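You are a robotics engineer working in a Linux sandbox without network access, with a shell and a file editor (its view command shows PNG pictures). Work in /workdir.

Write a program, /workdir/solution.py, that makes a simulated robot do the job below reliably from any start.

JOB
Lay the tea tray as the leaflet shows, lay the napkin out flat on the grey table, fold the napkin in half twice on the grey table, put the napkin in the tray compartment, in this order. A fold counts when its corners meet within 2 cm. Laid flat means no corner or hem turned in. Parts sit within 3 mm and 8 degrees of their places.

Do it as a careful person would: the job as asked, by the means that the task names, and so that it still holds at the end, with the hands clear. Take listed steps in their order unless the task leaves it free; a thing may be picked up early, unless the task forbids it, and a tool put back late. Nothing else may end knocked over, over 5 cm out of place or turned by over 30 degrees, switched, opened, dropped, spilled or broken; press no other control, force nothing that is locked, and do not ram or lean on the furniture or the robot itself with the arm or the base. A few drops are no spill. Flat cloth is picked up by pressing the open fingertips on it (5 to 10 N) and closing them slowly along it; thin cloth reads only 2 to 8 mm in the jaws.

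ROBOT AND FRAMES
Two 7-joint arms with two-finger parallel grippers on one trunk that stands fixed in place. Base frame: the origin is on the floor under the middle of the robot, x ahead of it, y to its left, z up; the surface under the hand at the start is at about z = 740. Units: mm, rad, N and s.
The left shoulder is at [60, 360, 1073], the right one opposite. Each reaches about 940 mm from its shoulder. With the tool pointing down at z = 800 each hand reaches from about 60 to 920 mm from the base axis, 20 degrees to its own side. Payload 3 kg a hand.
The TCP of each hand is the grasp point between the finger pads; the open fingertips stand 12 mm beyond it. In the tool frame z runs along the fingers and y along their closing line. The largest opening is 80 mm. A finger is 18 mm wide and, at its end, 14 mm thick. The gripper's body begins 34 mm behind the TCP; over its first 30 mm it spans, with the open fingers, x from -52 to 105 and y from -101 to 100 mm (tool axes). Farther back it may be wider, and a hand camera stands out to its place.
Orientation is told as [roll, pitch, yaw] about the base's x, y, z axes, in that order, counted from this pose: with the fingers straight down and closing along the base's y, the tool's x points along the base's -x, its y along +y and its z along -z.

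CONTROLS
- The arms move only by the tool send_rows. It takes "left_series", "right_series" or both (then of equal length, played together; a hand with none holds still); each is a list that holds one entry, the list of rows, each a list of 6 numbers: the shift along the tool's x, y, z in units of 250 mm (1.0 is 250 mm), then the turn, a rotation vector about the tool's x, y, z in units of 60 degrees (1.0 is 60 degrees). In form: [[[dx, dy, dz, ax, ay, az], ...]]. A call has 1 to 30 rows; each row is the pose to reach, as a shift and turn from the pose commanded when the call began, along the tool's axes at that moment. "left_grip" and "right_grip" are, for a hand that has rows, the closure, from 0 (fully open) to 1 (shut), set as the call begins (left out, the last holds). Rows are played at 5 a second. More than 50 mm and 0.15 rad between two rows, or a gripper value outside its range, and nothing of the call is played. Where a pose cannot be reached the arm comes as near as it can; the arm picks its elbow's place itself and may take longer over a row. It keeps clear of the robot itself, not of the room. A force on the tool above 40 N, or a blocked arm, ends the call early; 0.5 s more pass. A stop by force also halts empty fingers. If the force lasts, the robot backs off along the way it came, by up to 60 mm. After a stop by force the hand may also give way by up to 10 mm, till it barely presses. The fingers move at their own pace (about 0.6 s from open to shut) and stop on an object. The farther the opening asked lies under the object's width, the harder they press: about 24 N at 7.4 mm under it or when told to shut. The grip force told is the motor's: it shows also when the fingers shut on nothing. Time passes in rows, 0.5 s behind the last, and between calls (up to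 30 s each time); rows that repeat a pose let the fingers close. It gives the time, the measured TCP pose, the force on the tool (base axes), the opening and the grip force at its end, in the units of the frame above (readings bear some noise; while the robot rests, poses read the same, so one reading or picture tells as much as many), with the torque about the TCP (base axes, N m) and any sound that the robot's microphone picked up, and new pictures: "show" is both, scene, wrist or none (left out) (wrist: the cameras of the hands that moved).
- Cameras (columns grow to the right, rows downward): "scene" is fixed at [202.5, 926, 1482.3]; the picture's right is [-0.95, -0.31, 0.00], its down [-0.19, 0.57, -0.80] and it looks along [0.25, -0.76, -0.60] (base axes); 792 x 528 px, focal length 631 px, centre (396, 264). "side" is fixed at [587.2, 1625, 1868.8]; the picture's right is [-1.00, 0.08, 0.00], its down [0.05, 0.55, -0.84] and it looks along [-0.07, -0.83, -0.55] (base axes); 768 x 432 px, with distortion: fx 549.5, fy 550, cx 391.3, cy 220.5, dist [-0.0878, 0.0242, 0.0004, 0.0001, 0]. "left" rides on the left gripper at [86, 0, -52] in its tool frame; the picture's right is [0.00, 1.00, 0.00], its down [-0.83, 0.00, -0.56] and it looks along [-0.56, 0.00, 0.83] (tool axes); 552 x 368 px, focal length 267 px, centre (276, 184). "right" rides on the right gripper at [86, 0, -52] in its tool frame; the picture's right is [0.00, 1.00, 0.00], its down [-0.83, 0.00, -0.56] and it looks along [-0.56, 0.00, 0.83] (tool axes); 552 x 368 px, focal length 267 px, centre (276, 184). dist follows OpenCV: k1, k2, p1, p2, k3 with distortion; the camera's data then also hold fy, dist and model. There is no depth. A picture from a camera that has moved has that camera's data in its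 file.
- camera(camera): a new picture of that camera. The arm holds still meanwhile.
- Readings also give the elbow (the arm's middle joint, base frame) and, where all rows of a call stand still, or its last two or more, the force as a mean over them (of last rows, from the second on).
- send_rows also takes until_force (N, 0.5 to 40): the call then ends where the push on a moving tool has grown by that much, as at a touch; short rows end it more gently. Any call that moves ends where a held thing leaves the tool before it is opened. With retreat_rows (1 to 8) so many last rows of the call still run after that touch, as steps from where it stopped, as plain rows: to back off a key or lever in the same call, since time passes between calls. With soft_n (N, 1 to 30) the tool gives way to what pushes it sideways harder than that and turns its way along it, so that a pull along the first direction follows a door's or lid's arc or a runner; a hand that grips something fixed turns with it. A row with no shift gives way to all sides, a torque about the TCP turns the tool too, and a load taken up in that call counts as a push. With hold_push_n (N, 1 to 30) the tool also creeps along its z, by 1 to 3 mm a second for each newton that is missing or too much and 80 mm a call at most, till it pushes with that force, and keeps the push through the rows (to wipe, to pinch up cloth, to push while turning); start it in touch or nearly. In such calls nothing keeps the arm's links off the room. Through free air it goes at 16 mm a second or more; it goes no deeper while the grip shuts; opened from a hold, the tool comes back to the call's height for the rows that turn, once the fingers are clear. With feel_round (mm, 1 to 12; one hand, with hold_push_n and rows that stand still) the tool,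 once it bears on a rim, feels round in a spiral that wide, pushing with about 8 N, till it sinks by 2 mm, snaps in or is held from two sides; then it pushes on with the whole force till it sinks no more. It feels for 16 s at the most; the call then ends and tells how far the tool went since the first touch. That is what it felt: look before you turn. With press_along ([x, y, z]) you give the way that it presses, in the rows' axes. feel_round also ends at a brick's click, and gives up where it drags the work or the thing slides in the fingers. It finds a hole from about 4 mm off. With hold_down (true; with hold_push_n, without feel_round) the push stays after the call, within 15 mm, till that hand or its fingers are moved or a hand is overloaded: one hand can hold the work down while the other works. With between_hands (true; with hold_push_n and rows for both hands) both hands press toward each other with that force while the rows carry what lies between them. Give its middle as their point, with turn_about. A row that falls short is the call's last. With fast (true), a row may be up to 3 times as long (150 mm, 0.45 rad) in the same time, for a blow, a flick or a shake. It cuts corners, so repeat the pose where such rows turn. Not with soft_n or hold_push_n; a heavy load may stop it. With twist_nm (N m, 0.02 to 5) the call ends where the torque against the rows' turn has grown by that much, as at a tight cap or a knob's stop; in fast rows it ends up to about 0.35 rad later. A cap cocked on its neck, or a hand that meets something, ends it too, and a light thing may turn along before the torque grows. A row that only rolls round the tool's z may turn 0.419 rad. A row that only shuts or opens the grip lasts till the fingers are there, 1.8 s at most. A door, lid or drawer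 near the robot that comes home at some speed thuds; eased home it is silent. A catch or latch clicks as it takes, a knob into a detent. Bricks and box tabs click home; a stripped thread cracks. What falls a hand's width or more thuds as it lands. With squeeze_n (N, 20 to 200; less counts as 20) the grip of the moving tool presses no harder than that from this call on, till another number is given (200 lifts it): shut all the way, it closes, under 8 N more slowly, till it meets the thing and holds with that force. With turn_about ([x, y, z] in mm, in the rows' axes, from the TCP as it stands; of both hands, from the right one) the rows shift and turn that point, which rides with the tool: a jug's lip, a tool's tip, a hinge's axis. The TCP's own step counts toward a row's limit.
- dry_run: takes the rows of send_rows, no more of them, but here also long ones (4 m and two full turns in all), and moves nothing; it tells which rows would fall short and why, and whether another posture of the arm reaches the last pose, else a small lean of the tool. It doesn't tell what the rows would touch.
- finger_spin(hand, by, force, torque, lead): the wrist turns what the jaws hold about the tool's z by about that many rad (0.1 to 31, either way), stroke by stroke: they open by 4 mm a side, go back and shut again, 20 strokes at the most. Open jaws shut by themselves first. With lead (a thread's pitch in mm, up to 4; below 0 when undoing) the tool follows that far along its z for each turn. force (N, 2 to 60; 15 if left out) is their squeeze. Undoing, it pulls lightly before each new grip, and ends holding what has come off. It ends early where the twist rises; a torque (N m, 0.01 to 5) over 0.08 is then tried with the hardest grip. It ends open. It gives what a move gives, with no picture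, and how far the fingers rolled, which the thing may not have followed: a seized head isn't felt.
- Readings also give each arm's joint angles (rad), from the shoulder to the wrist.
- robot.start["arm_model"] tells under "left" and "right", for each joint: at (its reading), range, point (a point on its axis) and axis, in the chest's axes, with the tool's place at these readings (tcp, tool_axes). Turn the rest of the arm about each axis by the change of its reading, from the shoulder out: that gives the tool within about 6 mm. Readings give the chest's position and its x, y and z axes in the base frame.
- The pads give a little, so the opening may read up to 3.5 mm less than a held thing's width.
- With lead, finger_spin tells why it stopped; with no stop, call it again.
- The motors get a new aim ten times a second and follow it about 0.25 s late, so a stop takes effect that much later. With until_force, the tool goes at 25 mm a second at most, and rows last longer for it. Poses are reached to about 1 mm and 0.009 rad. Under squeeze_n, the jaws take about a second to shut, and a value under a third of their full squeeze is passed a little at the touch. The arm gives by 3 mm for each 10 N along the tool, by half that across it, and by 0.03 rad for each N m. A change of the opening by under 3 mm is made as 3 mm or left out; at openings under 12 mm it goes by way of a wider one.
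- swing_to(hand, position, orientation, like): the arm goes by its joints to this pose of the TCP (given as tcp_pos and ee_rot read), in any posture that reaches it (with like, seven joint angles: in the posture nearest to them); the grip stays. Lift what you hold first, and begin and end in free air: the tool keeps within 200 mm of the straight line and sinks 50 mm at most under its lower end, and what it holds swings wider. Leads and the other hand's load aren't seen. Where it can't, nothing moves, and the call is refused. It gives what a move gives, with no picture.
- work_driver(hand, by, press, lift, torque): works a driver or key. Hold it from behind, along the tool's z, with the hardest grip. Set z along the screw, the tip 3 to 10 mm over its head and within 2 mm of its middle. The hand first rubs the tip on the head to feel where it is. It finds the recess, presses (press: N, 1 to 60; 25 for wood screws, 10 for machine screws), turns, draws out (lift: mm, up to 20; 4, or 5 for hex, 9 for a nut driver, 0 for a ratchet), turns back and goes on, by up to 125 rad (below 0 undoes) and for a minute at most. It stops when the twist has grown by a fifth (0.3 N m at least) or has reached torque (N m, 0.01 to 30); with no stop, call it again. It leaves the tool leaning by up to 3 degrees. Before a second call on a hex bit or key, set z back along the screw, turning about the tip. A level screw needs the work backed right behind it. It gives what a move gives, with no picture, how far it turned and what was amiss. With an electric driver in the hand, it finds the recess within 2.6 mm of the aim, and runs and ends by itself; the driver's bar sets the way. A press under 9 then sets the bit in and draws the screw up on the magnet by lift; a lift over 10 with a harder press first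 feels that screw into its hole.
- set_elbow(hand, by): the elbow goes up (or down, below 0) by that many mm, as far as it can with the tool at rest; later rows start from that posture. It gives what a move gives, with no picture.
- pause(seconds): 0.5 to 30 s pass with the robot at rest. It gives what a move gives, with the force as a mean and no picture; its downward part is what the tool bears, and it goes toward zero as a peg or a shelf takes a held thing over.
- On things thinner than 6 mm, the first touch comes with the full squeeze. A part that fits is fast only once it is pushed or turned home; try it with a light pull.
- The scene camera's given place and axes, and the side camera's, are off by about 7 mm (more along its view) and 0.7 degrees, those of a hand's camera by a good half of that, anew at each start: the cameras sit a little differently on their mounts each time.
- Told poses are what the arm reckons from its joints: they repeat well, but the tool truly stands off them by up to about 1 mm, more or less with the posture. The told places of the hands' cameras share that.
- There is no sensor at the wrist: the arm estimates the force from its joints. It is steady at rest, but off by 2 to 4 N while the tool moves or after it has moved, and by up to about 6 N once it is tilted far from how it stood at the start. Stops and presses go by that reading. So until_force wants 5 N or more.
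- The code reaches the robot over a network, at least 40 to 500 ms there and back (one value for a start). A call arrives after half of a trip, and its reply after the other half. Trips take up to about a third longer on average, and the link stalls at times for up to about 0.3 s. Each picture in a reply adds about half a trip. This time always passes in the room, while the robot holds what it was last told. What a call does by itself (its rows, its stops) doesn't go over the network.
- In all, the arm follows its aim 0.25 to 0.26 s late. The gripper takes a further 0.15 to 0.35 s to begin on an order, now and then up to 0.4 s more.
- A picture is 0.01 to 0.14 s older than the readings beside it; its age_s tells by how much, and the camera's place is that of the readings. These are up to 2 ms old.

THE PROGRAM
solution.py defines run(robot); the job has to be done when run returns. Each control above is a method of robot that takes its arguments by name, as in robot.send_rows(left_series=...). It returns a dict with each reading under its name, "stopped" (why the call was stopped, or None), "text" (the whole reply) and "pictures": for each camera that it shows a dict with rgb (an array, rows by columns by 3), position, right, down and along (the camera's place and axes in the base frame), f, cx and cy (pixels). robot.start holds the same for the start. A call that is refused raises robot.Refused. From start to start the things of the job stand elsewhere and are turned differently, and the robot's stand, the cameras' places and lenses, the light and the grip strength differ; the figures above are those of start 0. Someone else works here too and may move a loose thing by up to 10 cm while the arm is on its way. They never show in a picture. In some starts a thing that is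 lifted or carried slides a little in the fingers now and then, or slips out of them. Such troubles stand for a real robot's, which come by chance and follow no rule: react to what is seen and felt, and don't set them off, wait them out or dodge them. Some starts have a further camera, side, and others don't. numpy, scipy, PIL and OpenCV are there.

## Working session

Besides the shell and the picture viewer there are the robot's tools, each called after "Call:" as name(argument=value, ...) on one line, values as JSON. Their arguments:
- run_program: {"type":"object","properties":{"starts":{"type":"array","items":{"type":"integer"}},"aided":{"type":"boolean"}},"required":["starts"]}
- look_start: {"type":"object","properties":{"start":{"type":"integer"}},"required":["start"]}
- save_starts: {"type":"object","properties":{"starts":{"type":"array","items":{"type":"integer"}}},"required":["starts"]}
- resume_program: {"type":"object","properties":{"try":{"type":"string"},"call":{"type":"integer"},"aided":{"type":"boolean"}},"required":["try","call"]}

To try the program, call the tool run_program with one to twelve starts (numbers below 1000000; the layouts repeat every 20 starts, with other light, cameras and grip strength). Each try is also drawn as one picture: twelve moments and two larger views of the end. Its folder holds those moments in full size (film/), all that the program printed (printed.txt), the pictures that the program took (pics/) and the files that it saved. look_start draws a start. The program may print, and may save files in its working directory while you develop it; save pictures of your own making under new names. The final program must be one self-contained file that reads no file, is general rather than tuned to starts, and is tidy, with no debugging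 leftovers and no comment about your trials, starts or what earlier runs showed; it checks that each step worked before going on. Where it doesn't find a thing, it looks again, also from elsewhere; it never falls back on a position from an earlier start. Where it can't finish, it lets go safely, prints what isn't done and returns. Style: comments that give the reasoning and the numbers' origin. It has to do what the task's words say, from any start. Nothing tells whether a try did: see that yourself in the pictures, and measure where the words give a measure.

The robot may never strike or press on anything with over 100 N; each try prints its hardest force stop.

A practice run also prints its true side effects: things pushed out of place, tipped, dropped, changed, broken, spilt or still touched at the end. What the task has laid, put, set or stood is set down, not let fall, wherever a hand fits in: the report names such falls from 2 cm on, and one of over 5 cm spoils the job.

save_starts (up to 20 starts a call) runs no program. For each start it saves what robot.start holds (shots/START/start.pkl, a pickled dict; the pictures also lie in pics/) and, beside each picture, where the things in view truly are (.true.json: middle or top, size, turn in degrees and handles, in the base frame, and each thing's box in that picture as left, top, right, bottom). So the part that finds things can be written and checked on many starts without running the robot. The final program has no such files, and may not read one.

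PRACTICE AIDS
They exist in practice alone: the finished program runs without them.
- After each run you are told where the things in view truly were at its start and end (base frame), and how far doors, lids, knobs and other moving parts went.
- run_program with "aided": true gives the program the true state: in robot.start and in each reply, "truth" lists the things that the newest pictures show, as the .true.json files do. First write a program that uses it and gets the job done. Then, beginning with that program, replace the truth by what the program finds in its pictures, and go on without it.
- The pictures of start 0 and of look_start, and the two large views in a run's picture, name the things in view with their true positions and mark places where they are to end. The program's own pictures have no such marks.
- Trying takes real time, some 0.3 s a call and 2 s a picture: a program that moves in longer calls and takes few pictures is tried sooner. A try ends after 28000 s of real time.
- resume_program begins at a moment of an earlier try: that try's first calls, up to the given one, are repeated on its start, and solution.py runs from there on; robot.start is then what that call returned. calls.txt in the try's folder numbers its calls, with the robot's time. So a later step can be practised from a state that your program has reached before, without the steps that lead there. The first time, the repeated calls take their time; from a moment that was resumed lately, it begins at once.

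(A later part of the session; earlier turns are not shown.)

```bash
cd /workdir; cat src/things.py; cat src/job.py; cat src/dev.py; cat lay.py; cat build.sh; cat lib.py
```

```text
# ---------------------------------------------------------------- the things and their measures
# All in mm, taken from close-up pictures of the things. Each frame has its origin
# in the middle of the thing's underside.

TABLE_HALF, BOARD_HALF, TRAY_HALF, LEAFLET_HALF = vec(345, 637), vec(140, 90), vec(120, 162), vec(96, 210)
BOARD_TOP, TRAY_FLOOR, TRAY_RIM, TRAY_WALL, LEAFLET_TOP = 8.0, 8.0, 24.0, 5.75, 265.0
BIG_RING, SMALL_RING, COMPARTMENT = vec(-43, 104.1, TRAY_FLOOR), vec(74.2, 104.1, TRAY_FLOOR), vec(0, -55, TRAY_FLOOR)
COMPARTMENT_HALF, DIVIDER_Y = vec(113, 100), 52.0


def tray_edges(view, pose):
    eye, edges = local(pose, view.camera.p), []
    for outward, distance, ends in sides(TRAY_HALF):
        # From outside a wall its foot is the tray's outline, from inside its top.
        edges.append(line_edges(view, pose, *ends + UP * TRAY_RIM * (eye @ outward < distance), outward, WARM, 16))
        if eye @ outward < distance - 40:
            edges.append(line_edges(view, pose, *ends + UP * TRAY_RIM - outward * TRAY_WALL, -outward, LIGHT, 16))
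    for (centre, radius), side in itertools.product(((BIG_RING, 30.3), (SMALL_RING, 24.25)), (-1, 1)):
        edges.append(circle_edges(view, pose, centre + 3 * UP, radius - 2.85 * side, side, WARM))
    return edges


def board_edges(view, pose):
    return [line_edges(view, pose, *ends + UP * BOARD_TOP, outward, LIGHT, 30) for outward, _, ends in sides(BOARD_HALF)]


def pad_edges(view, pose):
    """The outline of the dark pads of the fully open fingers, in the tool frame."""
    corners = vec([9.5, 40, 8.7], [9.5, 48.9, 8.7], [9.5, 48.9, -5.2], [-9.5, 48.9, -5.2], [-9.5, 40, -5.2])
    edges = []
    for pad in (corners, corners * vec(1, -1, 1)):
        edges += [line_edges(view, pose, 0.9 * a + 0.1 * b, 0.1 * a + 0.9 * b, 0.1 * (pad.mean(0) - (a + b) / 2), LIGHT, 9)
                  for a, b in zip(pad, pad[1:])]
    return edges


def turned(*profile):
    """Points of a convex piece made on the wheel, from its (radius, height) pairs."""
    return np.vstack([circle(radius, z) for radius, z in profile])


def tube(*stations):
    """Points of a tube along (x, height, radius) stations in the plane y = 0."""
    stations = vec(*stations)
    line = np.insert(stations[:, :2], 1, 0, axis=1)
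    spokes = circle(1.0, 0.0, 12)
    return np.vstack([point + radius * (spokes[:, :1] * np.cross(way, [0, 1, 0]) + spokes[:, 1:2] * vec(0, 1, 0))
                      for point, way, radius in zip(line, unit(np.gradient(line, axis=0)), stations[:, 2])])


class Part:
    """A piece of the tea set as a union of convex pieces, of which the first goes into its seat.

    rims: radius and height of circles that show from above; grip: its width and the TCP's height where it is held;
    tilts: the other angles at which it can come to rest on a level surface.
    """

    def __init__(self, name, colour, channel, pieces, rims, grip, tilts):
        self.name, self.colour, self.channel, self.pieces, self.rims, self.tilts = name, colour, channel, pieces, rims, tilts
        self.width, self.grip_height = grip
        self.points = np.vstack(pieces)
        self.middle = UP * self.points[:, 2].max() / 2

    def edges(self, view, pose, skip=0):
        pixels = [view.project(apply(pose, piece)) for piece in self.pieces]
        hulls = [cv2.convexHull(p.astype(np.float32), returnPoints=False)[:, 0] for p in pixels]
        corners = [p[hull] for p, hull in zip(pixels, hulls)]
        steps = [np.roll(c, -1, 0) - c for c in corners]
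        normals = [-across(unit(step)) for step in steps]
        spacing = max(norm(step).sum() for step in steps) / 56
        kept = []
        for k in range(skip, len(hulls)):
            walked = np.concatenate([[0], np.cumsum(norm(steps[k]))])
            share, index = np.modf(np.interp(np.arange(0, walked[-1] - 0.01, spacing), walked, np.arange(len(walked))))
            index, ring = index.astype(int), self.pieces[k][hulls[k]]
            points = ring[index] + share[:, None] * (np.roll(ring, -1, 0) - ring)[index]
            seen, free = view.project(apply(pose, points)), np.ones(len(points), bool)
            for other in set(range(len(hulls))) - {k}:
                free &= (seen @ normals[other].T - np.sum(corners[other] * normals[other], 1)).max(1) > 1
            kept.append((points[free], normals[k][index[free]]))
        edges = [Edges(*map(np.vstack, zip(*kept)), self.channel)]
        return edges + [circle_edges(view, pose, z * UP, radius, -1, ANY)
                        for radius, z in self.rims if unit(local(pose, view.camera.p) - z * UP)[2] > 0.25]

    def seated_edges(self, view, pose):
        return self.edges(view, pose, skip=1)

    def hide(self, view, pose):
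        for piece in self.pieces:
            view.hide(apply(pose, piece))


TEAPOT = Part("teapot", "clay", CLAY, [
    turned((25.5, 0), (25.5, 5)),
    turned((25.5, 5), (32.7, 12), (36.5, 24), (36.8, 31), (35.5, 40), (31.3, 50), (26.4, 55.5)),
    turned((26.4, 55.5), (26.4, 62)),
    tube((33, 47.5, 3.5), (46, 49.5, 3.5), (54, 48.5, 3.5), (59, 42.5, 3.5), (60, 35.5, 3.5), (59, 27.5, 3.5),
         (54, 21.5, 3.5), (48, 19.5, 3.5), (36, 18.5, 3.5)),
    tube((-36, 27.5, 7.4), (-50.5, 35.6, 5.5)),
    tube((-50.5, 35.6, 5.5), (-60, 56, 3.8))], rims=[(22.3, 62)], grip=(74, 34), tilts=(88,))
INFUSER = Part("infuser", "steel", ANY, [
    turned((18.7, 0), (19.8, 2), (21.3, 40)),
    turned((26.6, 40.5), (26.6, 49.5))], rims=[(18.2, 49.5), (26.6, 49.5)], grip=(51, 54), tilts=(80, 180))
LID = Part("lid", "clay", CLAY, [
    turned((16.4, 0), (16.4, 7)),
    turned((26.4, 8), (26.4, 9.8), (6.3, 16.5)),
    turned((6.3, 16.5), (7.9, 27), (5.9, 31))], rims=[(5.9, 31)], grip=(16, 31), tilts=(135,))
SAUCER = Part("saucer", "black", DARK, [
    turned((20, 0), (20, 4)),
    turned((20, 4), (28.4, 10.8), (28.9, 16))], rims=[(15.9, 9.4)], grip=(57, 19), tilts=(180,))
CUP = Part("cup", "green", GREEN, [
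    turned((14.4, 0), (14.4, 6)),
    turned((14.4, 6), (22.4, 17), (26, 42))], rims=[(22.8, 42)], grip=(50, 38), tilts=(65, 85, 180))

# The leaflet's steps in their order: what each part goes on (None: the tray) and where it then stands on that.
SEATS = {TEAPOT: (None, BIG_RING), INFUSER: (TEAPOT, 22 * UP), LID: (INFUSER, 43 * UP),
         SAUCER: (None, SMALL_RING), CUP: (SAUCER, 7 * UP)}


# ---------------------------------------------------------------- finding the things

# How far a fit may go from its first guess: shifts in mm, then turns in rad.
FREE = vec(10, 10, 10, 0.3, 0.3, 0.3)
UPRIGHT = vec(10, 10, 10, 1e-5, 1e-5, 0.3)
LEVEL = vec(30, 30, 1e-3, 1e-5, 1e-5, 0.2)


def tilt_of(pose):
    return norm(lean_of(pose.R[:, 2]))


def upright(part, pose):
    R = tipped(lean_of(pose.R[:, 2])).T @ pose.R
    return Pose(apply(pose, part.middle) - part.middle, R)


def rough_mount(picture):
    """How far the camera is off its told place, by where the open fingers' pads show."""
    view, steps = View(picture, np.zeros(6)), np.linspace(-12, 12, 21)
    _, pads = scan([view], view.tool, pad_edges, box(steps, steps, 1.5 * steps) @ view.told.R.T, over=5)
    return np.concatenate([(view.tool.p - pads.p) @ view.told.R, np.zeros(3)])


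def fine_mount(pictures, mount, pose, model):
    """The camera's mount and a level thing's pose that together explain the thing and the pads in all pictures."""
    views, bare = [View(picture, mount).hide_fingers(80) for picture in pictures], [View(p, mount) for p in pictures[-2:]]
    unknown = np.concatenate([np.zeros(6), mount])
    for reach in (10, 7, 4, 2, 2):
        for view in views + bare:
            view.camera = nudged(view.told, unknown[6:])
        thing = edge_misfit(views, [nudged(pose, unknown[:6])] * len(views), model, reach)
        pads = edge_misfit(bare, [view.tool for view in bare], pad_edges, min(reach, 5))

        def misses(x):
            return np.concatenate([thing([nudged(pose, x[:6])] * len(views), [nudged(v.told, x[6:]) for v in views]),
                                   pads([view.tool for view in bare], [nudged(v.told, x[6:]) for v in bare])])
        # The mounts are told to be off by about 4 mm, more along the view, and 0.4 degrees.
        unknown = solve(misses, unknown, np.concatenate([LEVEL, vec(4, 4, 6, 0.007, 0.007, 0.007)]), reach)
    return unknown[6:], nudged(pose, unknown[:6])


def rest_attitudes(part):
    """Ways the part may lie: upright, propped on the board's edge (about 22 degrees), or tipped over."""
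    bearings = np.radians(np.arange(0, 360, 15))
    if part is TEAPOT:
        return [turn(b * UP) @ turn([np.radians(roll), 0, 0]) for roll in (0, 88, -88) for b in bearings]
    return [tipped(np.radians(tilt) * heading(b)) for tilt in (0, 22, *part.tilts)
            for b in bearings[::{0: 24, 22: 3, 180: 24}.get(tilt, 1)]]


def likeness(views, pose, part, model=None):
    """How well the pictures bear out the part at this pose, by its edges and its colour (0 to 1)."""
    borne, shown = agreement(views, pose, model or part.edges)
    body = apply(pose, part.points if part is INFUSER else part.pieces[1])
    areas = [view.covered_by(body) & view.clear for view in views]

    def share(mask_of):
        return sum((mask_of(view) & area).sum() for view, area in zip(views, areas)) / (np.sum(areas) + 1)
    coloured = share(lambda view: view.colour(part.colour))
    if part is INFUSER:  # grey all over, and at least a quarter of it glints
        coloured = min(2 * coloured, 0.5) * share(lambda view: view.saturation < 0.25) ** 4
    return borne * min(1.0, coloured / 0.5) * min(1.0, shown / 0.3)


def settle(views, part, guesses, ground):
    """Fits the part from each guess; gives the best (likeness, pose). ground(points) is the height of what is under them."""
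    scale = np.mean([view.focal / norm(view.camera.p - guesses[0].p) for view in views])  # px a mm

    def fitted(guess, freedom=FREE):
        pose = fit(views, guess, part.edges, freedom, (3 + 4 * scale, 2 + 2 * scale, 3, 2))
        points = apply(pose, part.points)
        # A disc has the same outline either way up, but the wrong way up it would float.
        gap = abs(np.min(points[:, 2] - ground(points)))
        return likeness(views, pose, part) * np.interp(gap, (3, 9), (1, 0.8)) * (0.93 if pose.R[2, 2] < -0.3 else 1), pose

    score, pose = max(map(fitted, guesses), key=first)
    if score < 0.85:
        tips = [compose(pose, Pose(part.middle - R @ part.middle, R)) for R in map(tipped, circle(0.22, 0, 6))]
        score, pose = max((score, pose), *map(fitted, tips), key=first)
    if tilt_of(pose) < 0.35:
        # A small tilt hardly shows from above, so it has to fit clearly better than none.
        level_score, level = fitted(upright(part, pose), UPRIGHT)
        if level_score > (0.9 if len(views) > 1 else 0.8) * score:
            return level_score, level
    return score, pose


def recognise(views, part, spot, ground):
    """The best (likeness, pose) of the part within 20 mm of a spot on the table."""
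    guesses = []
    scale = np.mean([view.focal / norm(view.camera.p - at(spot, TABLE)) for view in views])
    for R in rest_attitudes(part):
        pose = Pose(at(spot - (R @ part.middle)[:2], ground(spot) - (part.points @ R[2]).min()), R)
        guesses.append(scan(views, pose, part.edges, grid((20, 20), 4), over=2 + 4 * scale))
    return settle(views, part, [pose for _, pose in guesses[:1] + sorted(guesses[1:], key=first)[-6:]], ground)


def find_part(views, part, chart, allowed, ground):
    """Tries the spots where the part's colour gathers, the strongest first."""
    evidence = ndimage.gaussian_filter(chart.share(views, part.colour, TABLE + BOARD_TOP + part.middle[2]) * allowed,
                                       15 / chart.cell)
    best = (0.0, None)
    for _ in range(5):
        spot = chart.points[np.unravel_index(evidence.argmax(), evidence.shape)]
        if evidence.max() < 0.1 or best[0] > 0.7:
            break
        evidence[norm(chart.points - spot) < 45] = 0
        near = sorted((view for view in views if view.shows(at(spot + circle(25, 0, 8)[:, :2], TABLE + 25)).mean() > 0.4),
                      key=lambda view: norm(view.camera.p - at(spot, TABLE)))[:3]
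        if near:
            best = max(best, recognise(near, part, spot, ground), key=first)
            dbg("   spot", part.name, spot, best[0])
    return best


def run(robot):
    room = Room(robot)
    tea_set, cloth = TeaSet(room), Cloth(room)
    try:
        room.survey()
        room.overview()
        cloth.clear_tray()
        tea_set.lay()
        dbg("STAGE laid", SPY.n)
        cloth.make_room()
        cloth.put_away(cloth.fold_twice())
        cloth.return_board()
        room.overview()
        for part in (LID, CUP):
            tea_set.check(part)
        cloth.go({}, 80)
    except Failed as failure:
        dbg("GIVEUP", failure)
        print("Not done:", failure)

# ---- dev harness
import pickle as _pk, time as _tm, traceback as _tb
np.set_printoptions(suppress=True,precision=1,linewidth=220)
_out=open('out.txt','w')
def dbg(*a):
    _out.write(' '.join(('%.3g'%x if abs(x)<100 else '%.1f'%x) if isinstance(x,(float,np.floating)) else str(x) for x in a)+'\n'); _out.flush()
class Spy:
    def __init__(s,robot):
        s._r=robot; s.Refused=robot.Refused; s.log=[]; s.n=0; s.tag=''; s.truth={}
        s.start=robot.start
        if 'left_tcp_pos' not in s.start: s.start=robot.pause(seconds=0.5); s.n+=1
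        s.state=s.start; s._t(s.start); s.t0=_tm.time(); s.tl=_tm.process_time()
    def _t(s,r):
        for t in r.get('truth') or []: s.truth[t['name']]=t
    def __getattr__(s,name):
        f=getattr(s._r,name)
        def g(**k):
            cpu=_tm.process_time()-s.tl
            try: r=f(**k)
            except s.Refused as e:
                s.n+=1; dbg('  #%d'%s.n,name,'REFUSED',str(e)[:300]); s.tl=_tm.process_time(); raise
            s.n+=1; s._t(r)
            if 'clock' in r: s.state={a:b for a,b in r.items() if a not in('pictures','truth','text')}
            txt=''
            if 'clock' in r:
                for h in HANDS:
                    if h+'_series' in k or k.get('hand')==h or name=='pause':
                        txt+=' %s%s%s w%.1f F%s'%(h[0].upper(),np.round(r[h+'_tcp_pos'],1).tolist(),np.round(r[h+'_ee_rot'],2).tolist(),r[h+'_width'],r.get(h+'_mean force',r[h+'_force']))
                txt=txt.replace(', ',',')+' t%.1f'%r['clock']
            ex={a:b for a,b in k.items() if 'series' not in a and a not in('position','orientation')}
            bad={a:b for a,b in r.items() if 'reach' in a or 'short' in a or 'sound' in a or 'heard' in a or 'micro' in a}
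            dbg('  #%d'%s.n,name,ex or '',txt,r['stopped'] or '',bad or '','rt%.0f'%(_tm.time()-s.t0),'cpu%.1f'%cpu if cpu>.5 else '')
            for c,p in (r.get('pictures') or {}).items():
                s.log.append(('#%d %s'%(s.n,s.tag),{'pictures':{c:p},'state':s.state,'truth':r.get('truth')}))
            s.tl=_tm.process_time()
            return r
        return g
    def nap(s):
        t=s.truth['napkin']; c=np.array(t['own_corners'])
        dbg('NAP',c.astype(int).tolist(),t['lies_open'],t['top_z'],norm(c-np.roll(c,-1,0)),{k:v for k,v in t.items() if k not in('name','centre','corners','own_corners','lies_open','top_z','box')} or ''); return c
_run=run
def run(robot):
    global SPY
    SPY=Spy(robot)
    try: _run(SPY)
    except Exception:
        dbg(_tb.format_exc()); print(_tb.format_exc()[-80:])
    finally: _pk.dump(SPY.log,open('log.pkl','wb'))
_NAMES={'teapot':'clay teapot','infuser':'tea infuser','lid':'teapot lid','saucer':'cup saucer','cup':'tea cup','tray':'tea tray','board':'white parts board','table':'grey table','leaflet':'leaflet'}
def off(thing,pose):
    if pose is None: return 'none'
    n=thing if isinstance(thing,str) else thing.name; t=SPY.truth.get(_NAMES[n])
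    c=pose.p if isinstance(thing,str) else apply(pose,thing.middle)
    y=np.degrees(bearing(pose.R[:,0])); tl=np.degrees(tilt_of(pose))
    if not t: return '@%s y%.0f t%.0f'%(c,y,tl)
    e=c-vec(*t.get('centre',t.get('top')))
    return '@%s err%s'%(c.round().astype(int),e[:2] if isinstance(thing,str) else e)+(' y%.1f/%.0f'%(y,t['yaw']) if n in('teapot','tray','leaflet') else '')+('' if isinstance(thing,str) else ' t%.1f/%.0f'%(tl,t['tilt']))

import os as _os
START=int(_os.getcwd().split('start')[-1]) if 'start' in _os.getcwd() else 0
VARIANT=START//20%2
_NS=[0]
def seen(s,k=4):
    for i in range(1,k+1): SPY.log[-i]=(SPY.log[-i][0].strip()+' top%d.'%_NS[0],SPY.log[-i][1])
    dbg('SEE',_NS[0],'call',SPY.n,'spread',s.spread,[(k.tip.round().astype(int).tolist(),round(float(k.sure),2)) for k in s.handles]); _NS[0]+=1
    if 'napkin' in SPY.truth:
        c=SPY.last=SPY.nap()
        if 'lead' in SPY.__dict__: dbg(rel())
    return ''
def rel():
    c=np.array(SPY.truth['napkin']['own_corners']); lead=SPY.lead; d=c[:,:2]-c[:,:2].mean(0); D=norm(c[:,None]-c)
    if D.max()>250: return 'REL1 %s %s'%tuple((vec(-lead,-across(lead))@(c[a]-c[b])[:2]).round().astype(int).tolist() for a,b in((1,0),(2,3)))
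    return 'REL back %s side %s max %.0f top %.0f'%((-d@lead).round().astype(int).tolist(),(d@across(lead)).round().astype(int).tolist(),D.max(),SPY.truth['napkin']['top_z'])
def pic(room,h,tag):
    if not SPY.truth: return ''
    SPY.tag=tag; room.robot.camera(camera=h); SPY.tag=''
    return 'PIC %s call %d w %s %s'%(tag,SPY.n,room.width(h),SPY.truth['napkin']['own_corners'])
def shut(room,paths,spot,lead):
    SPY.lead=lead; [pic(room,h,'shut') for h in paths]
    d=(np.array(SPY.truth['napkin']['own_corners'])-SPY.last)[:,:2] if SPY.truth else np.zeros((4,2))
    return 'SHUT %s off %s w %s draw %s lat %s'%([h[0] for h in paths],[round(float((fingertips(room.pose(h))-spot)@lead),1) for h in paths],[room.width(h) for h in paths],(d@lead).round().astype(int).tolist(),(d@across(lead)).round().astype(int).tolist())
exec(open('/workdir/lib.py').read())
import json
TR=json.load(open('/workdir/truth.json'))
class FR:
    start={}
def mk(n,stacked=True):
    room=Room(FR()); T=TR[str(n)]
    P=lambda n,dy=0:Pose(at(T[n].get('centre',T[n].get('top')),740),turn(np.radians(T[n]['yaw']+dy)*UP))
    room.table=P('grey table',-90); room.tray=P('tea tray'); room.leaflet=P('leaflet',90); room.board=P('white parts board',90) if 'white parts board' in T else Pose(at(np.mean([T[k]['centre'] for k in ('clay teapot','tea infuser','teapot lid','cup saucer','tea cup')],0),740),np.eye(3))
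    for p in (TEAPOT,INFUSER,LID,SAUCER,CUP): room.parts[p]=room.seat(p)
    c=Cloth(room); m=c.choose_place(); return room,c,m,T
#!/bin/bash
# build.sh [jobfile] : dev build with harness
cd /workdir; F=""; for m in core see things room parts cloth_eye cloth; do [ -f src/$m.py ] && F="$F src/$m.py"; done
cat $F ${1:-src/job.py} src/dev.py > solution.py && python3 -m py_compile solution.py && wc -l solution.py
# dev: load the src modules into one namespace
import os,glob,pickle
def dbg(*a): pass
for _f in ('core','see','things','room','parts','cloth_eye','cloth'):
    if os.path.exists(f'/workdir/src/{_f}.py'): exec(compile(open(f'/workdir/src/{_f}.py').read(),_f+'.py','exec'))
from cam import load
from mont import mont
from truth import truth
np.set_printoptions(suppress=True,precision=2,linewidth=220)
def draw(pic,view,items,scale=2,crop=None):
    im=cv2.resize(pic['rgb'],None,fx=scale,fy=scale,interpolation=cv2.INTER_CUBIC)
    for pose,model in items:
        for e in model(view,pose):
            for u in view.project(apply(pose,e.points)):
                if abs(u).max()<2000: cv2.circle(im,tuple(np.round(((u+.5)*scale-.5)*16).astype(int)),16,(0,255,255),-1,cv2.LINE_AA,4)
    return im
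```

```bash
cd /workdir; cat src/cloth.py
```

```text
# ---------------------------------------------------------------- handling the napkin

# What a hand is to do on the table: touch `spot` with one of `yaws`, then go through `offsets`, turned by `twists`.
Task = namedtuple("Task", "spot yaws offsets twists")
PINCH_OPENING = 44.0
ANY_YAW = np.radians(np.arange(0, 360, 30))
SKEW = 8.0  # the most that the diagonals may differ: folded, the corners miss each other by half of that
# Hanging cloth is laid down through these points (ahead, height). They keep the hand 135 mm, half the
# napkin less what is in the fingers, from where the hem lands, so that the cloth is always drawn and never pushed.
LANDING = [(-140, 165), (-60, 115), (20, 65), (70, 8)]
PUSH, FIRM = 8.0, 15.0  # the task gives 5 to 10 N; to draw a fold evenly, each of the two fingertips needs that much
PRESS_FROM = 345.0  # nearer to its shoulder than this an arm is so stiff that a pressing hand bounces


def touching(spot, yaw, lean):
    """The tool's pose at which the fingertips just touch cloth on the table at `spot`."""
    R = attitude(yaw, lean)
    return drawn_back(Pose(at(spot, TABLE + 1.6 + 9 * abs(R[2, 0])), R), TIP)


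def fingertips(pose):
    return drawn_back(pose, -TIP).p[:2]


def stroke(spot, shift, yaws=ANY_YAW, twist=0.0, height=0.0):
    return Task(spot, yaws, at(np.linspace(0 * shift, shift, 4), height), np.linspace(0, twist, 4))


def facing(way):
    """The two yaws at which the fingers close across `way`."""
    return bearing(way) + vec(0, np.pi)


class Cloth:
    def __init__(self, room):
        self.room = room
        self.place = self.board_home = None

    def choose_place(self, with_board=True):
        """Chooses a clear square for the napkin, not too near either shoulder nor too far, and gives the room round it."""
        room, middles = self.room, self.room.chart.points[::2, ::2].reshape(-1, 2)
        hems = middles[:, None] + np.vstack([np.linspace(*ends, 22) for _, _, ends in sides(vec(1, 1) * NAPKIN / 2)])[:, :2]
        things = [(room.tray, TRAY_HALF), (room.leaflet, LEAFLET_HALF)] + with_board * [(room.board, BOARD_HALF)]
        margin = np.min([outside(*thing, hems) for thing in things] + [-outside(room.table, TABLE_HALF, hems)], (0, 2))
        reach = norm(hems[:, :, None] - vec(*SHOULDER.values())[:, :2])
        best = np.argmax(np.minimum(margin, 25) + 0.1 * np.minimum(margin, 50) - 0.02 * reach.max((1, 2))
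                         + 0.2 * np.minimum(reach.min((1, 2)), PRESS_FROM) - np.maximum(reach.max((1, 2)), 1000))
        self.place = middles[best]
        dbg("PLACE", self.place, margin[best])
        return margin[best]

    def look(self):
        """The napkin from four places: what stands up hides something else from each."""
        room, views = self.room, []
        for x in (self.place[0] - 180, min(self.place[0] + 50, 560)):
            ahead = self.place[0] + 40 - x  # aimed beyond the middle, which puts the fingers beyond the far hem
            poses = {hand: eye_pose(at(self.place + vec(40, 175 * SIDE[hand]), TABLE), np.hypot(ahead, 370), tilt=np.arctan2(ahead, 370))
                     for hand in HANDS}
            room.move({hand: [pose, pose] for hand, pose in poses.items()}) if views else self.go(poses, 80)
            views += [room.look(hand) for hand in HANDS]
        sheet = Sheet(views, self.place)
        dbg(seen(sheet))
        return sheet

    def go(self, goals, opening):
        """Both hands through free air, in the order that keeps the arms farthest apart; one may have to step aside first."""
        room = self.room
        goals = {hand: goals.get(hand, LOOKOUT[hand]) for hand in HANDS}

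        def crowding(legs):
            poses, total = {hand: room.pose(hand) for hand in HANDS}, 0
            for hand, goal in legs:
                for poses[hand] in between(hand, poses[hand], goal, (0.2, 0.4, 0.6, 0.8)):
                    total += 10 + max(100 - arm_gap(poses, 80), 0) ** 2
                poses[hand] = goal
            return total

        plans = [[*aside, (hand, goals[hand]), (other, goals[other])]
                 for hand, other in OTHER.items() for aside in ([], [(other, LOOKOUT[other])])]
        for hand, goal in min(plans, key=crowding):
            room.go(hand, goal, opening=opening)

    def postures(self, hand, task, opening, lean):
        """The ways in which a hand can do a task, each with its merit: upright and at ease is best."""
        obstacles = self.room.obstacles(but="napkin")
        if any(norm(task.spot + offset[:2] - SHOULDER[hand][:2]) < PRESS_FROM for offset in task.offsets if offset[2] == 0):
            return
        pitches = vec(0, 0.13, -0.13, 0.28, -0.28, 0.5)  # farther back, the camera meets the table
        for yaw, pitch in itertools.product(task.yaws, pitches[abs(pitches) <= lean]):
            path = [shifted(touching(task.spot, angle, pitch * heading(angle)), offset)
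                    for offset, angle in zip(task.offsets, yaw + task.twists)]
            ease = min(comfort(hand, pose) for pose in path + [shifted(path[k], 137 * UP) for k in (0, -1)])
            if ease > 0 and (room := min(clearance(pose, opening, obstacles) for pose in path)) > 6:
                yield min(ease, 0.7) + min(room, 20) / 20 - 4 * pitch ** 2 - 0.05 * yaw_and_lean(hand, path[1])[2], path

    def stance(self, tasks, opening, lean=0.5):
        """For one or two tasks, the hands that do them and their paths; None if the arms cannot."""
        plans = []
        for hands in itertools.permutations(HANDS, len(tasks)):
            options = [list(self.postures(hand, task, opening, lean)) for hand, task in zip(hands, tasks)]
            if len(tasks) == 1:
                plans += [(merit, {hands[0]: path}) for merit, path in sorted(options[0], key=first)[-8:]
                          if all(arm_gap({**LOOKOUT, hands[0]: pose}, opening) > 28 for pose in path)]
            elif all(options):
                # Camera and wrist turn away from the other hand, by more and more till the arms are clear.
                aways = [at(unit(way * unit(tasks[0].spot - tasks[1].spot) + vec(0, 0.7 * SIDE[hand])), 0) for hand, way in zip(hands, (1, -1))]
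                for urges in itertools.product((0.2, 1.2, 2.6, 12), repeat=2):
                    chosen = [max(own, key=lambda option: option[0] + away @ option[1][1].R @ vec(0.2, 0, -urge))
                              for own, away, urge in zip(options, aways, urges)]
                    paths = {hand: path for hand, (_, path) in zip(hands, chosen)}
                    gap = min(arm_gap(dict(zip(hands, poses)), opening) for poses in zip(*paths.values()))
                    crossed = max(right.p[1] - left.p[1] for left, right in zip(paths[LEFT], paths[RIGHT]))
                    if gap > 28 and crossed < 170:  # farther crossed, the forearms meet
                        plans.append((sum(map(first, chosen)) + min(gap, 60) / 100, paths))
        return best_of(plans) if plans else None

    def approach(self, paths, opening):
        """To 4 mm above the start of the paths; the fingers get a second to set themselves."""
        self.go({hand: shifted(path[0], 85 * UP) for hand, path in paths.items()}, None)
        if not self.room.move({hand: [shifted(path[0], z * UP) for z in (85, 85, 85, 25, 4)] for hand, path in paths.items()}, opening=opening):
            raise Failed("the hands do not get down to the napkin")

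    def press(self, paths, opening, push):
        room = self.room
        self.approach(paths, opening)
        room.move({hand: shifted(path[0], -2 * UP) for hand, path in paths.items()}, step=2)
        if max(room.force(hand)[2] for hand in paths) > 25:  # 2 mm into the table make 6 N
            raise Failed("something is in the way of the hand")
        for _ in range(3):
            room.rest(paths, 3, hold_push_n=push)
            if all(room.force(hand)[2] > push - 2.5 for hand in paths):
                break

    def pinch(self, paths, opening, push=PUSH):
        self.press(paths, opening, push)
        self.room.rest(paths, 2, opening=0, hold_push_n=push)

    def rise(self):
        """Slowly off the cloth, so that the arm does not spring aside as it is relieved."""
        room = self.room
        if low := {hand: room.pose(hand) for hand in HANDS if room.pose(hand).p[2] < TABLE + 80}:
            room.move({hand: [shifted(pose, z * UP) for z in (1, 2, 3, 4, 6, 15, 45, 90)] for hand, pose in low.items()})

    def attempt(self, action, *arguments):
        """An action whose outcome the next look will tell."""
        try:
            action(*arguments)
        except Failed as failure:
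            dbg("FAILED", failure)
            pass
        self.rise()

    # ------------------------------------------------------------ making room

    def clear_tray(self):
        """Draws the heap aside if part of it lies on the tray, in the way of the tea set."""
        tray = self.room.tray
        self.choose_place(with_board=False)
        for _ in range(4):
            sheet = self.look()
            gaps = outside(tray, TRAY_HALF, sheet.outline)
            dbg("CLEAR", gaps.min())
            spots = sheet.chart.points[(sheet.depth > 12) & (outside(tray, TRAY_HALF, sheet.chart.points) > 40)]
            if gaps.min() > 0 or not len(spots):
                return
            spot = spots[norm(spots - sheet.outline[gaps.argmin()]).argmin()]
            if paths := self.stance([stroke(spot, (45 - gaps.min()) * unit(self.place - tray.p[:2]))], 0):
                self.attempt(self.drag, paths, 0)

    def make_room(self):
        """Pushes the emptied board aside if the napkin, with a finger's width round it, has no room otherwise."""
        if self.choose_place() < 20:
            self.choose_place(with_board=False)
            board = self.board_home = self.room.board
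            way = board.R[:, 1] * np.sign(board.R[:2, 1] @ (board.p[:2] - self.place))
            square = self.place + grid(vec(1, 1) * NAPKIN / 2, 10)[:, :2]
            self.push_board(board.p + way * next(
                (by for by in range(10, 140, 5) if outside(shifted(board, by * way), BOARD_HALF, square).min() > 30), 140))

    def push_board(self, goal):
        """By the middle of a long side, with the fingers far apart so that it does not turn."""
        room, board = self.room, self.room.board
        way = board.R[:2, 1] * np.sign(board.R[:, 1] @ (goal - board.p))
        start, end = (point[:2] - (BOARD_HALF[1] + 9 + gap) * way for point, gap in ((board.p, 10), (goal, 0)))
        if paths := self.stance([stroke(start, end - start, facing(way), height=1)], 80):
            [(hand, path)] = paths.items()
            self.approach(paths, 80)
            room.move({hand: [path[0], path[-1]]}, step=5, until_force=15)
            expected = shifted(board, at(way * ((fingertips(room.pose(hand)) - start) @ way - 10), 0))
            room.shift([hand], at(-5 * way, 0))
            self.rise()
            room.board = fit(room.look_round(hand, expected.p, 270), expected, board_edges, LEVEL, (9, 6, 3))
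            dbg("BOARD", goal, expected.p, off("board", room.board))

    def return_board(self):
        for _ in range(3):
            if not self.board_home or norm(self.room.board.p - self.board_home.p) < 15:
                return
            self.push_board(self.board_home.p)
        if norm(self.room.board.p - self.board_home.p) > 45:  # the task allows 50
            raise Failed("the board is not back in its place")

    # ------------------------------------------------------------ laying it flat

    def slide(self, goals, step):
        """Slides the cloth under the fingertips, which grip it far better than the table does."""
        room = self.room
        room.move({hand: Pose(at(goal.p, room.pose(hand).p[2]), goal.R) for hand, goal in goals.items()}, step, hold_push_n=6)

    def drag(self, paths, opening):
        self.press(paths, opening, 6)
        self.slide({hand: path[-1] for hand, path in paths.items()}, 12)

    def scrape(self, paths, opening):
        """Over the table's edge, where a flap drops from under the cloth, and back, which opens it."""
        [path] = paths.values()
        self.drag(paths, opening)
        self.room.rest(paths, 4, hold_push_n=6)
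        self.slide({hand: shifted(path[-1], vec(40, 0, 0)) for hand in paths}, 6)
        # Pushed any farther the cloth would crumple, so it is towed the rest of the way by its far part.
        way = (path[0].p - path[-1].p)[:2] - vec(40, 0)
        if tow := self.stance([stroke(fingertips(path[-1]) + vec(40 + 190, 0), way, facing(way))], opening):
            self.rise()
            self.drag(tow, opening)

    def skim(self, paths, opening):
        """Strokes outward just above the cloth, which catches only what stands up from it."""
        self.approach(paths, opening)
        self.room.move({hand: [path[0], path[0], path[-1]] for hand, path in paths.items()}, step=6)

    def tweak(self, paths, opening):
        """Pinches up a ridge across a fold, which makes a small flap spring out, and spreads the ridge again."""
        self.pinch(paths, opening)
        self.room.move({hand: [shifted(path[0], z * UP) for z in (25, 25, 4, 1, -1)] for hand, path in paths.items()}, step=10)
        self.room.rest(paths, 3, opening=opening)

    def pulls(self, sheet):
        """Ways to pull one or two corners toward their places: see spread()."""
        tips, inward, sure = map(np.array, zip(*sheet.handles))
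        wanted = self.place + DIAGONALS * NAPKIN / 2 - tips
        # A corner is pulled outward, to within 50 degrees: dragged more sideways, it goes under the rest.
        outward = bearing(tips - sheet.middle)
        ways = heading(outward + np.clip(wrap(bearing(wanted) - outward), -0.9, 0.9))
        buried = sure * np.maximum(165 - norm(tips - sheet.middle), 0)  # close to the heap, it would be covered next
        steps = ways * np.clip(np.sum(wanted * ways, 1), buried, 100)[:, None]
        for which in [*itertools.combinations(range(4), 1), *itertools.combinations(range(4), 2)]:
            which = list(which)
            for share in (1, 0.5):
                shifts, gain = np.zeros((4, 2)), 0
                shifts[which] = share * steps[which]
                if len(which) == 2:
                    (a, b), (new_a, new_b) = tips[which], (tips + shifts)[which]
                    now, then, along = norm(b - a), norm(new_b - new_a), unit(new_b - new_a)
                    # Less cloth lies between corners that are only folds, and a taut diagonal draws up a ridge.
                    doubt = np.sum(1 - sure[which])
                    full = NAPKIN * 2 ** 0.5 - 10 - 35 * doubt if which[1] - which[0] == 2 else NAPKIN + 6 - 20 * doubt
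                    span = min(max(then, now + 30), now + 150, max(full, now))
                    slack = abs(span - then) / 2
                    slide = np.clip((wanted - shifts)[which].mean(0) @ along, -slack, slack)
                    shifts[which] += along * (slide + vec(-0.5, 0.5) * (span - then))[:, None]
                    gain = span - now
                gain += 0.3 * np.sum(norm(wanted) - norm(wanted - shifts)) + 5 * share * buried[which].sum()
                new = tips + shifts
                twists = wrap(bearing(unit(np.roll(new, 1, 0) - new) + unit(np.roll(new, -1, 0) - new)) - bearing(inward))
                twists = np.clip(twists, -norm(shifts) / 70, norm(shifts) / 70)
                yield gain, self.drag, tuple(which), [stroke(sheet.foothold(tips[k]), shifts[k], twist=twists[k]) for k in which], 0

    def remedies(self, sheet, flaws):
        """Ways to mend the worst flaw of each corner and side: see spread().

        Pictures hardly tell a pleat from a flap on top or one beneath, so the remedies for all three take turns.
        """
        table = self.room.table
        if abs(sheet.skew) > SKEW:
            ends = sheet.tips[int(sheet.skew > 0)::2]
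            for inset in (20, 60, 100):
                yield min(abs(sheet.skew), 20) - inset / 100, self.drag, "square", [
                    stroke(sheet.foothold(end - inset * way), way * min(abs(sheet.skew) / 4 + 3, 14))
                    for end, way in zip(ends, unit(ends - ends[::-1]))], 0
        for part in range(8):
            own = [flaw for flaw in flaws if round(bearing(flaw.spot - sheet.middle) / (np.pi / 4)) % 8 == part]
            if not own:
                continue
            most = max(flaw.width for flaw in own)
            # Where a pleat is deepest it may cover the hem, and the finger would pin it; then its shallower end has to do.
            for share, depth in ((1, 12), (0.65, 3), (0.35, 3)) if most > 5 else ():
                _, width, spot, outward = min(own, key=lambda flaw: abs(flaw.width - share * most))
                ends = spot, spot - (NAPKIN - width) * outward
                yield 10 * share + most / 2, self.drag, ("pleat", abs(outward).argmax(), share), [
                    stroke(sheet.foothold(end, depth), way * outward * np.clip(width / 2 + 5, 5, 25)) for end, way in zip(ends, (1, -1))], 0
            hem, _, spot, outward = max(own, key=first)
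            if hem <= 7:
                continue
            yield 15 + hem / 2, self.skim, part, [stroke(sheet.foothold(spot - 40 * outward), 70 * outward, facing(outward), height=3)], 0
            way = unit(spot - sheet.middle)
            yield 8 + hem / 2, self.tweak, part, [stroke(sheet.foothold(spot, 28), 0 * way, facing(way))], PINCH_OPENING
            if way[0] < -0.55:
                grip = vec(spot[0] + 65, 0.3 * spot[1] + 0.7 * sheet.middle[1])
                to_edge = local(table, at(grip, TABLE))[0] + TABLE_HALF[0]
                yield 25 + hem / 2, self.scrape, part, [stroke(grip, vec(15 - to_edge, 0), facing(vec(1, 0)))], 80

    def spread(self):
        """Does the most promising thing, looks again, and so on till the napkin lies flat in its place.

        A choice is: its gain (about the mm of cloth it may win), its action, what it is aimed at, its tasks and the opening.
        """
        tried, best = Counter(), 0
        for _ in range(30):
            sheet = self.look()
            flaws = list(sheet.flaws())
            dbg("FLAWS", [(int(f.hem), int(f.width), *f.spot.astype(int).tolist()) for f in sorted(flaws, key=lambda f: -max(f[:2]))[:12:4]], len(flaws))
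            astray = norm(self.place + DIAGONALS * NAPKIN / 2 - sheet.tips).max()
            dbg("STATE skew", sheet.skew, "astray", astray)
            if not flaws and sheet.spread > 0.98 and astray < 30 and abs(sheet.skew) < SKEW + 3 * tried[self.drag, "square"]:
                return sheet
            choices = list(self.pulls(sheet)) + (list(self.remedies(sheet, flaws)) if sheet.spread > 0.8 else [])
            # What has been tried yields to the other choices for a while, and for longer if it has not helped.
            tried = Counter({key: count * (0.6 if key[0] == self.drag and sheet.spread > best + 0.01 else 0.9) for key, count in tried.items()})
            best = max(best - 0.005, sheet.spread)
            for gain, action, aim, tasks, opening in sorted(choices, key=lambda choice: -choice[0] * 0.35 ** tried[choice[1:3]]):
                if paths := self.stance(tasks, opening):
                    break
                dbg("  nostance", action.__name__, aim, gain)
            else:
                break
            dbg("DO", action.__name__, aim, gain, list(paths), [(t.spot.round().tolist(), t.offsets[-1, :2].round().tolist()) for t in tasks])
            tried[action, aim] += 1.4
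            self.attempt(action, paths, opening)
        raise Failed("the napkin does not lie flat")

    # ------------------------------------------------------------ folding

    def carry(self, paths, opening):
        """Takes the pinched cloth along the paths; if a hand has missed it, puts it back as it was."""
        room = self.room
        room.move({hand: path[1] for hand, path in paths.items()}, step=15)
        if min(room.width(hand) for hand in paths) < 0.8:
            self.smooth({hand: path[0] for hand, path in paths.items()}, opening)
            raise Failed("the fingers have missed the napkin")
        room.move({hand: path[2] for hand, path in paths.items()}, step=20)
        dbg(pic(room, list(paths)[0], 'hang'))
        if not room.move({hand: path[3:] for hand, path in paths.items()}, step=20):
            room.move({hand: path[-1] for hand, path in paths.items()}, step=20, until_force=10)

    def smooth(self, poses, opening):
        """Undoes a pinch: the fingers press the cloth down and spread it as they open."""
        self.room.move({hand: [shifted(pose, z * UP) for z in (8, 6, 4, 2, 0)] for hand, pose in poses.items()}, step=15)
        self.room.rest(poses, 4, hold_push_n=FIRM)
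        self.room.rest(poses, 6, opening=opening, hold_push_n=FIRM)

    def fold(self, sheet, number):
        """Lifts the cloth by the fold, so that its halves hang together, and lays it down trailing.

        The first fold needs a hand at each end. The second takes one hand in the middle, where it draws both
        halves in without turning them, and the widest opening, so that the lower ply comes up as well.
        """
        line = sheet.mirror_line(number + 1, spare=4 * (number - 1))
        lead, line = across(line[1] - line[0]), line[sheet.chart.read(sheet.depth, line) > 13]
        # Beside the tea set or under its shoulder a hand has to move in from the hem to stand upright.
        ends = [line[[a, -1 - b]] for a, b in itertools.product((0, 35, 70), repeat=2)]
        choices, opening = (ends, PINCH_OPENING) if number == 1 else ([[line.mean(0)]], 80)
        for lean, spots, farther in itertools.product((0.13, 0.5), choices, (0, 40, -40)):
            offsets = vec(0 * UP, 20 * UP, 165 * UP, *(at((ahead + farther) * lead, height) for ahead, height in LANDING))
            if paths := self.stance([Task(spot, facing(across(lead)), offsets, np.zeros(len(offsets))) for spot in spots], opening, lean):
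                break
        else:
            raise Failed("the hands cannot get at the fold")
        self.pinch(paths, opening, FIRM)
        dbg(shut(self.room, paths, line[0], lead))
        self.carry(paths, opening)
        self.room.rest(paths, 2, opening=30)

    def stow(self, sheet):
        room = self.room
        line = sheet.mirror_line(3, 0)
        lead = across(line[1] - line[0])
        ahead, aside = vec(lead, across(lead)) @ (sheet.outline - sheet.middle).T
        bite, end = (58, 22) if VARIANT else (15, 45)
        spot = sheet.middle + (ahead[abs(aside) < 15].max() - bite) * lead
        goal = apply(room.tray, COMPARTMENT) - at(spot, TABLE)
        for twist in sorted(wrap(bearing(room.tray.R[:, 0]) - bearing(lead)) + np.arange(-2, 3) * np.pi, key=abs):
            landing = [goal + at((ahead - 70 + end) * heading(bearing(lead) + twist), height) for ahead, height in LANDING]
            offsets = vec(0 * UP, 20 * UP, 250 * UP, at(landing[0], 250), *landing)
            if paths := self.stance([Task(spot, facing(across(lead)), offsets, twist * (np.arange(len(offsets)) > 2))], 70 if VARIANT else 40):
                break
        else:
            raise Failed("the hand cannot get from the napkin to the compartment")
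        if VARIANT:
            self.pinch(paths, 80, FIRM)
        else:
            self.go({hand: shifted(path[0], 85 * UP) for hand, path in paths.items()}, 80)
            room.move({hand: shifted(path[0], 11 * UP) for hand, path in paths.items()})
            room.rest(paths, 8, opening=0)
        dbg(shut(self.room, paths, spot, lead))
        self.carry(paths, 80)
        dbg(setattr(SPY, 'lead', heading(bearing(lead) + twist)))
        if VARIANT:
            self.smooth({hand: shifted(path[-1], -8 * UP) for hand, path in paths.items()}, 80)
        else:
            room.rest(paths, 2, opening=30)

    def fold_twice(self):
        sheet = self.spread()
        for number in (1, 2):
            for _ in range(3):
                self.attempt(self.fold, sheet, number)
                sheet = self.look()
                if sheet.spread < 1.3 * 0.5 ** number:
                    break
        return sheet

    def put_away(self, sheet):
        room = self.room
        room.overview()
        self.attempt(self.stow, sheet)
        middle = apply(room.tray, COMPARTMENT)
        sheet = Sheet(room.look_round(RIGHT, middle, 250), middle[:2], middle[2])
        dbg(seen(sheet, 2))
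```

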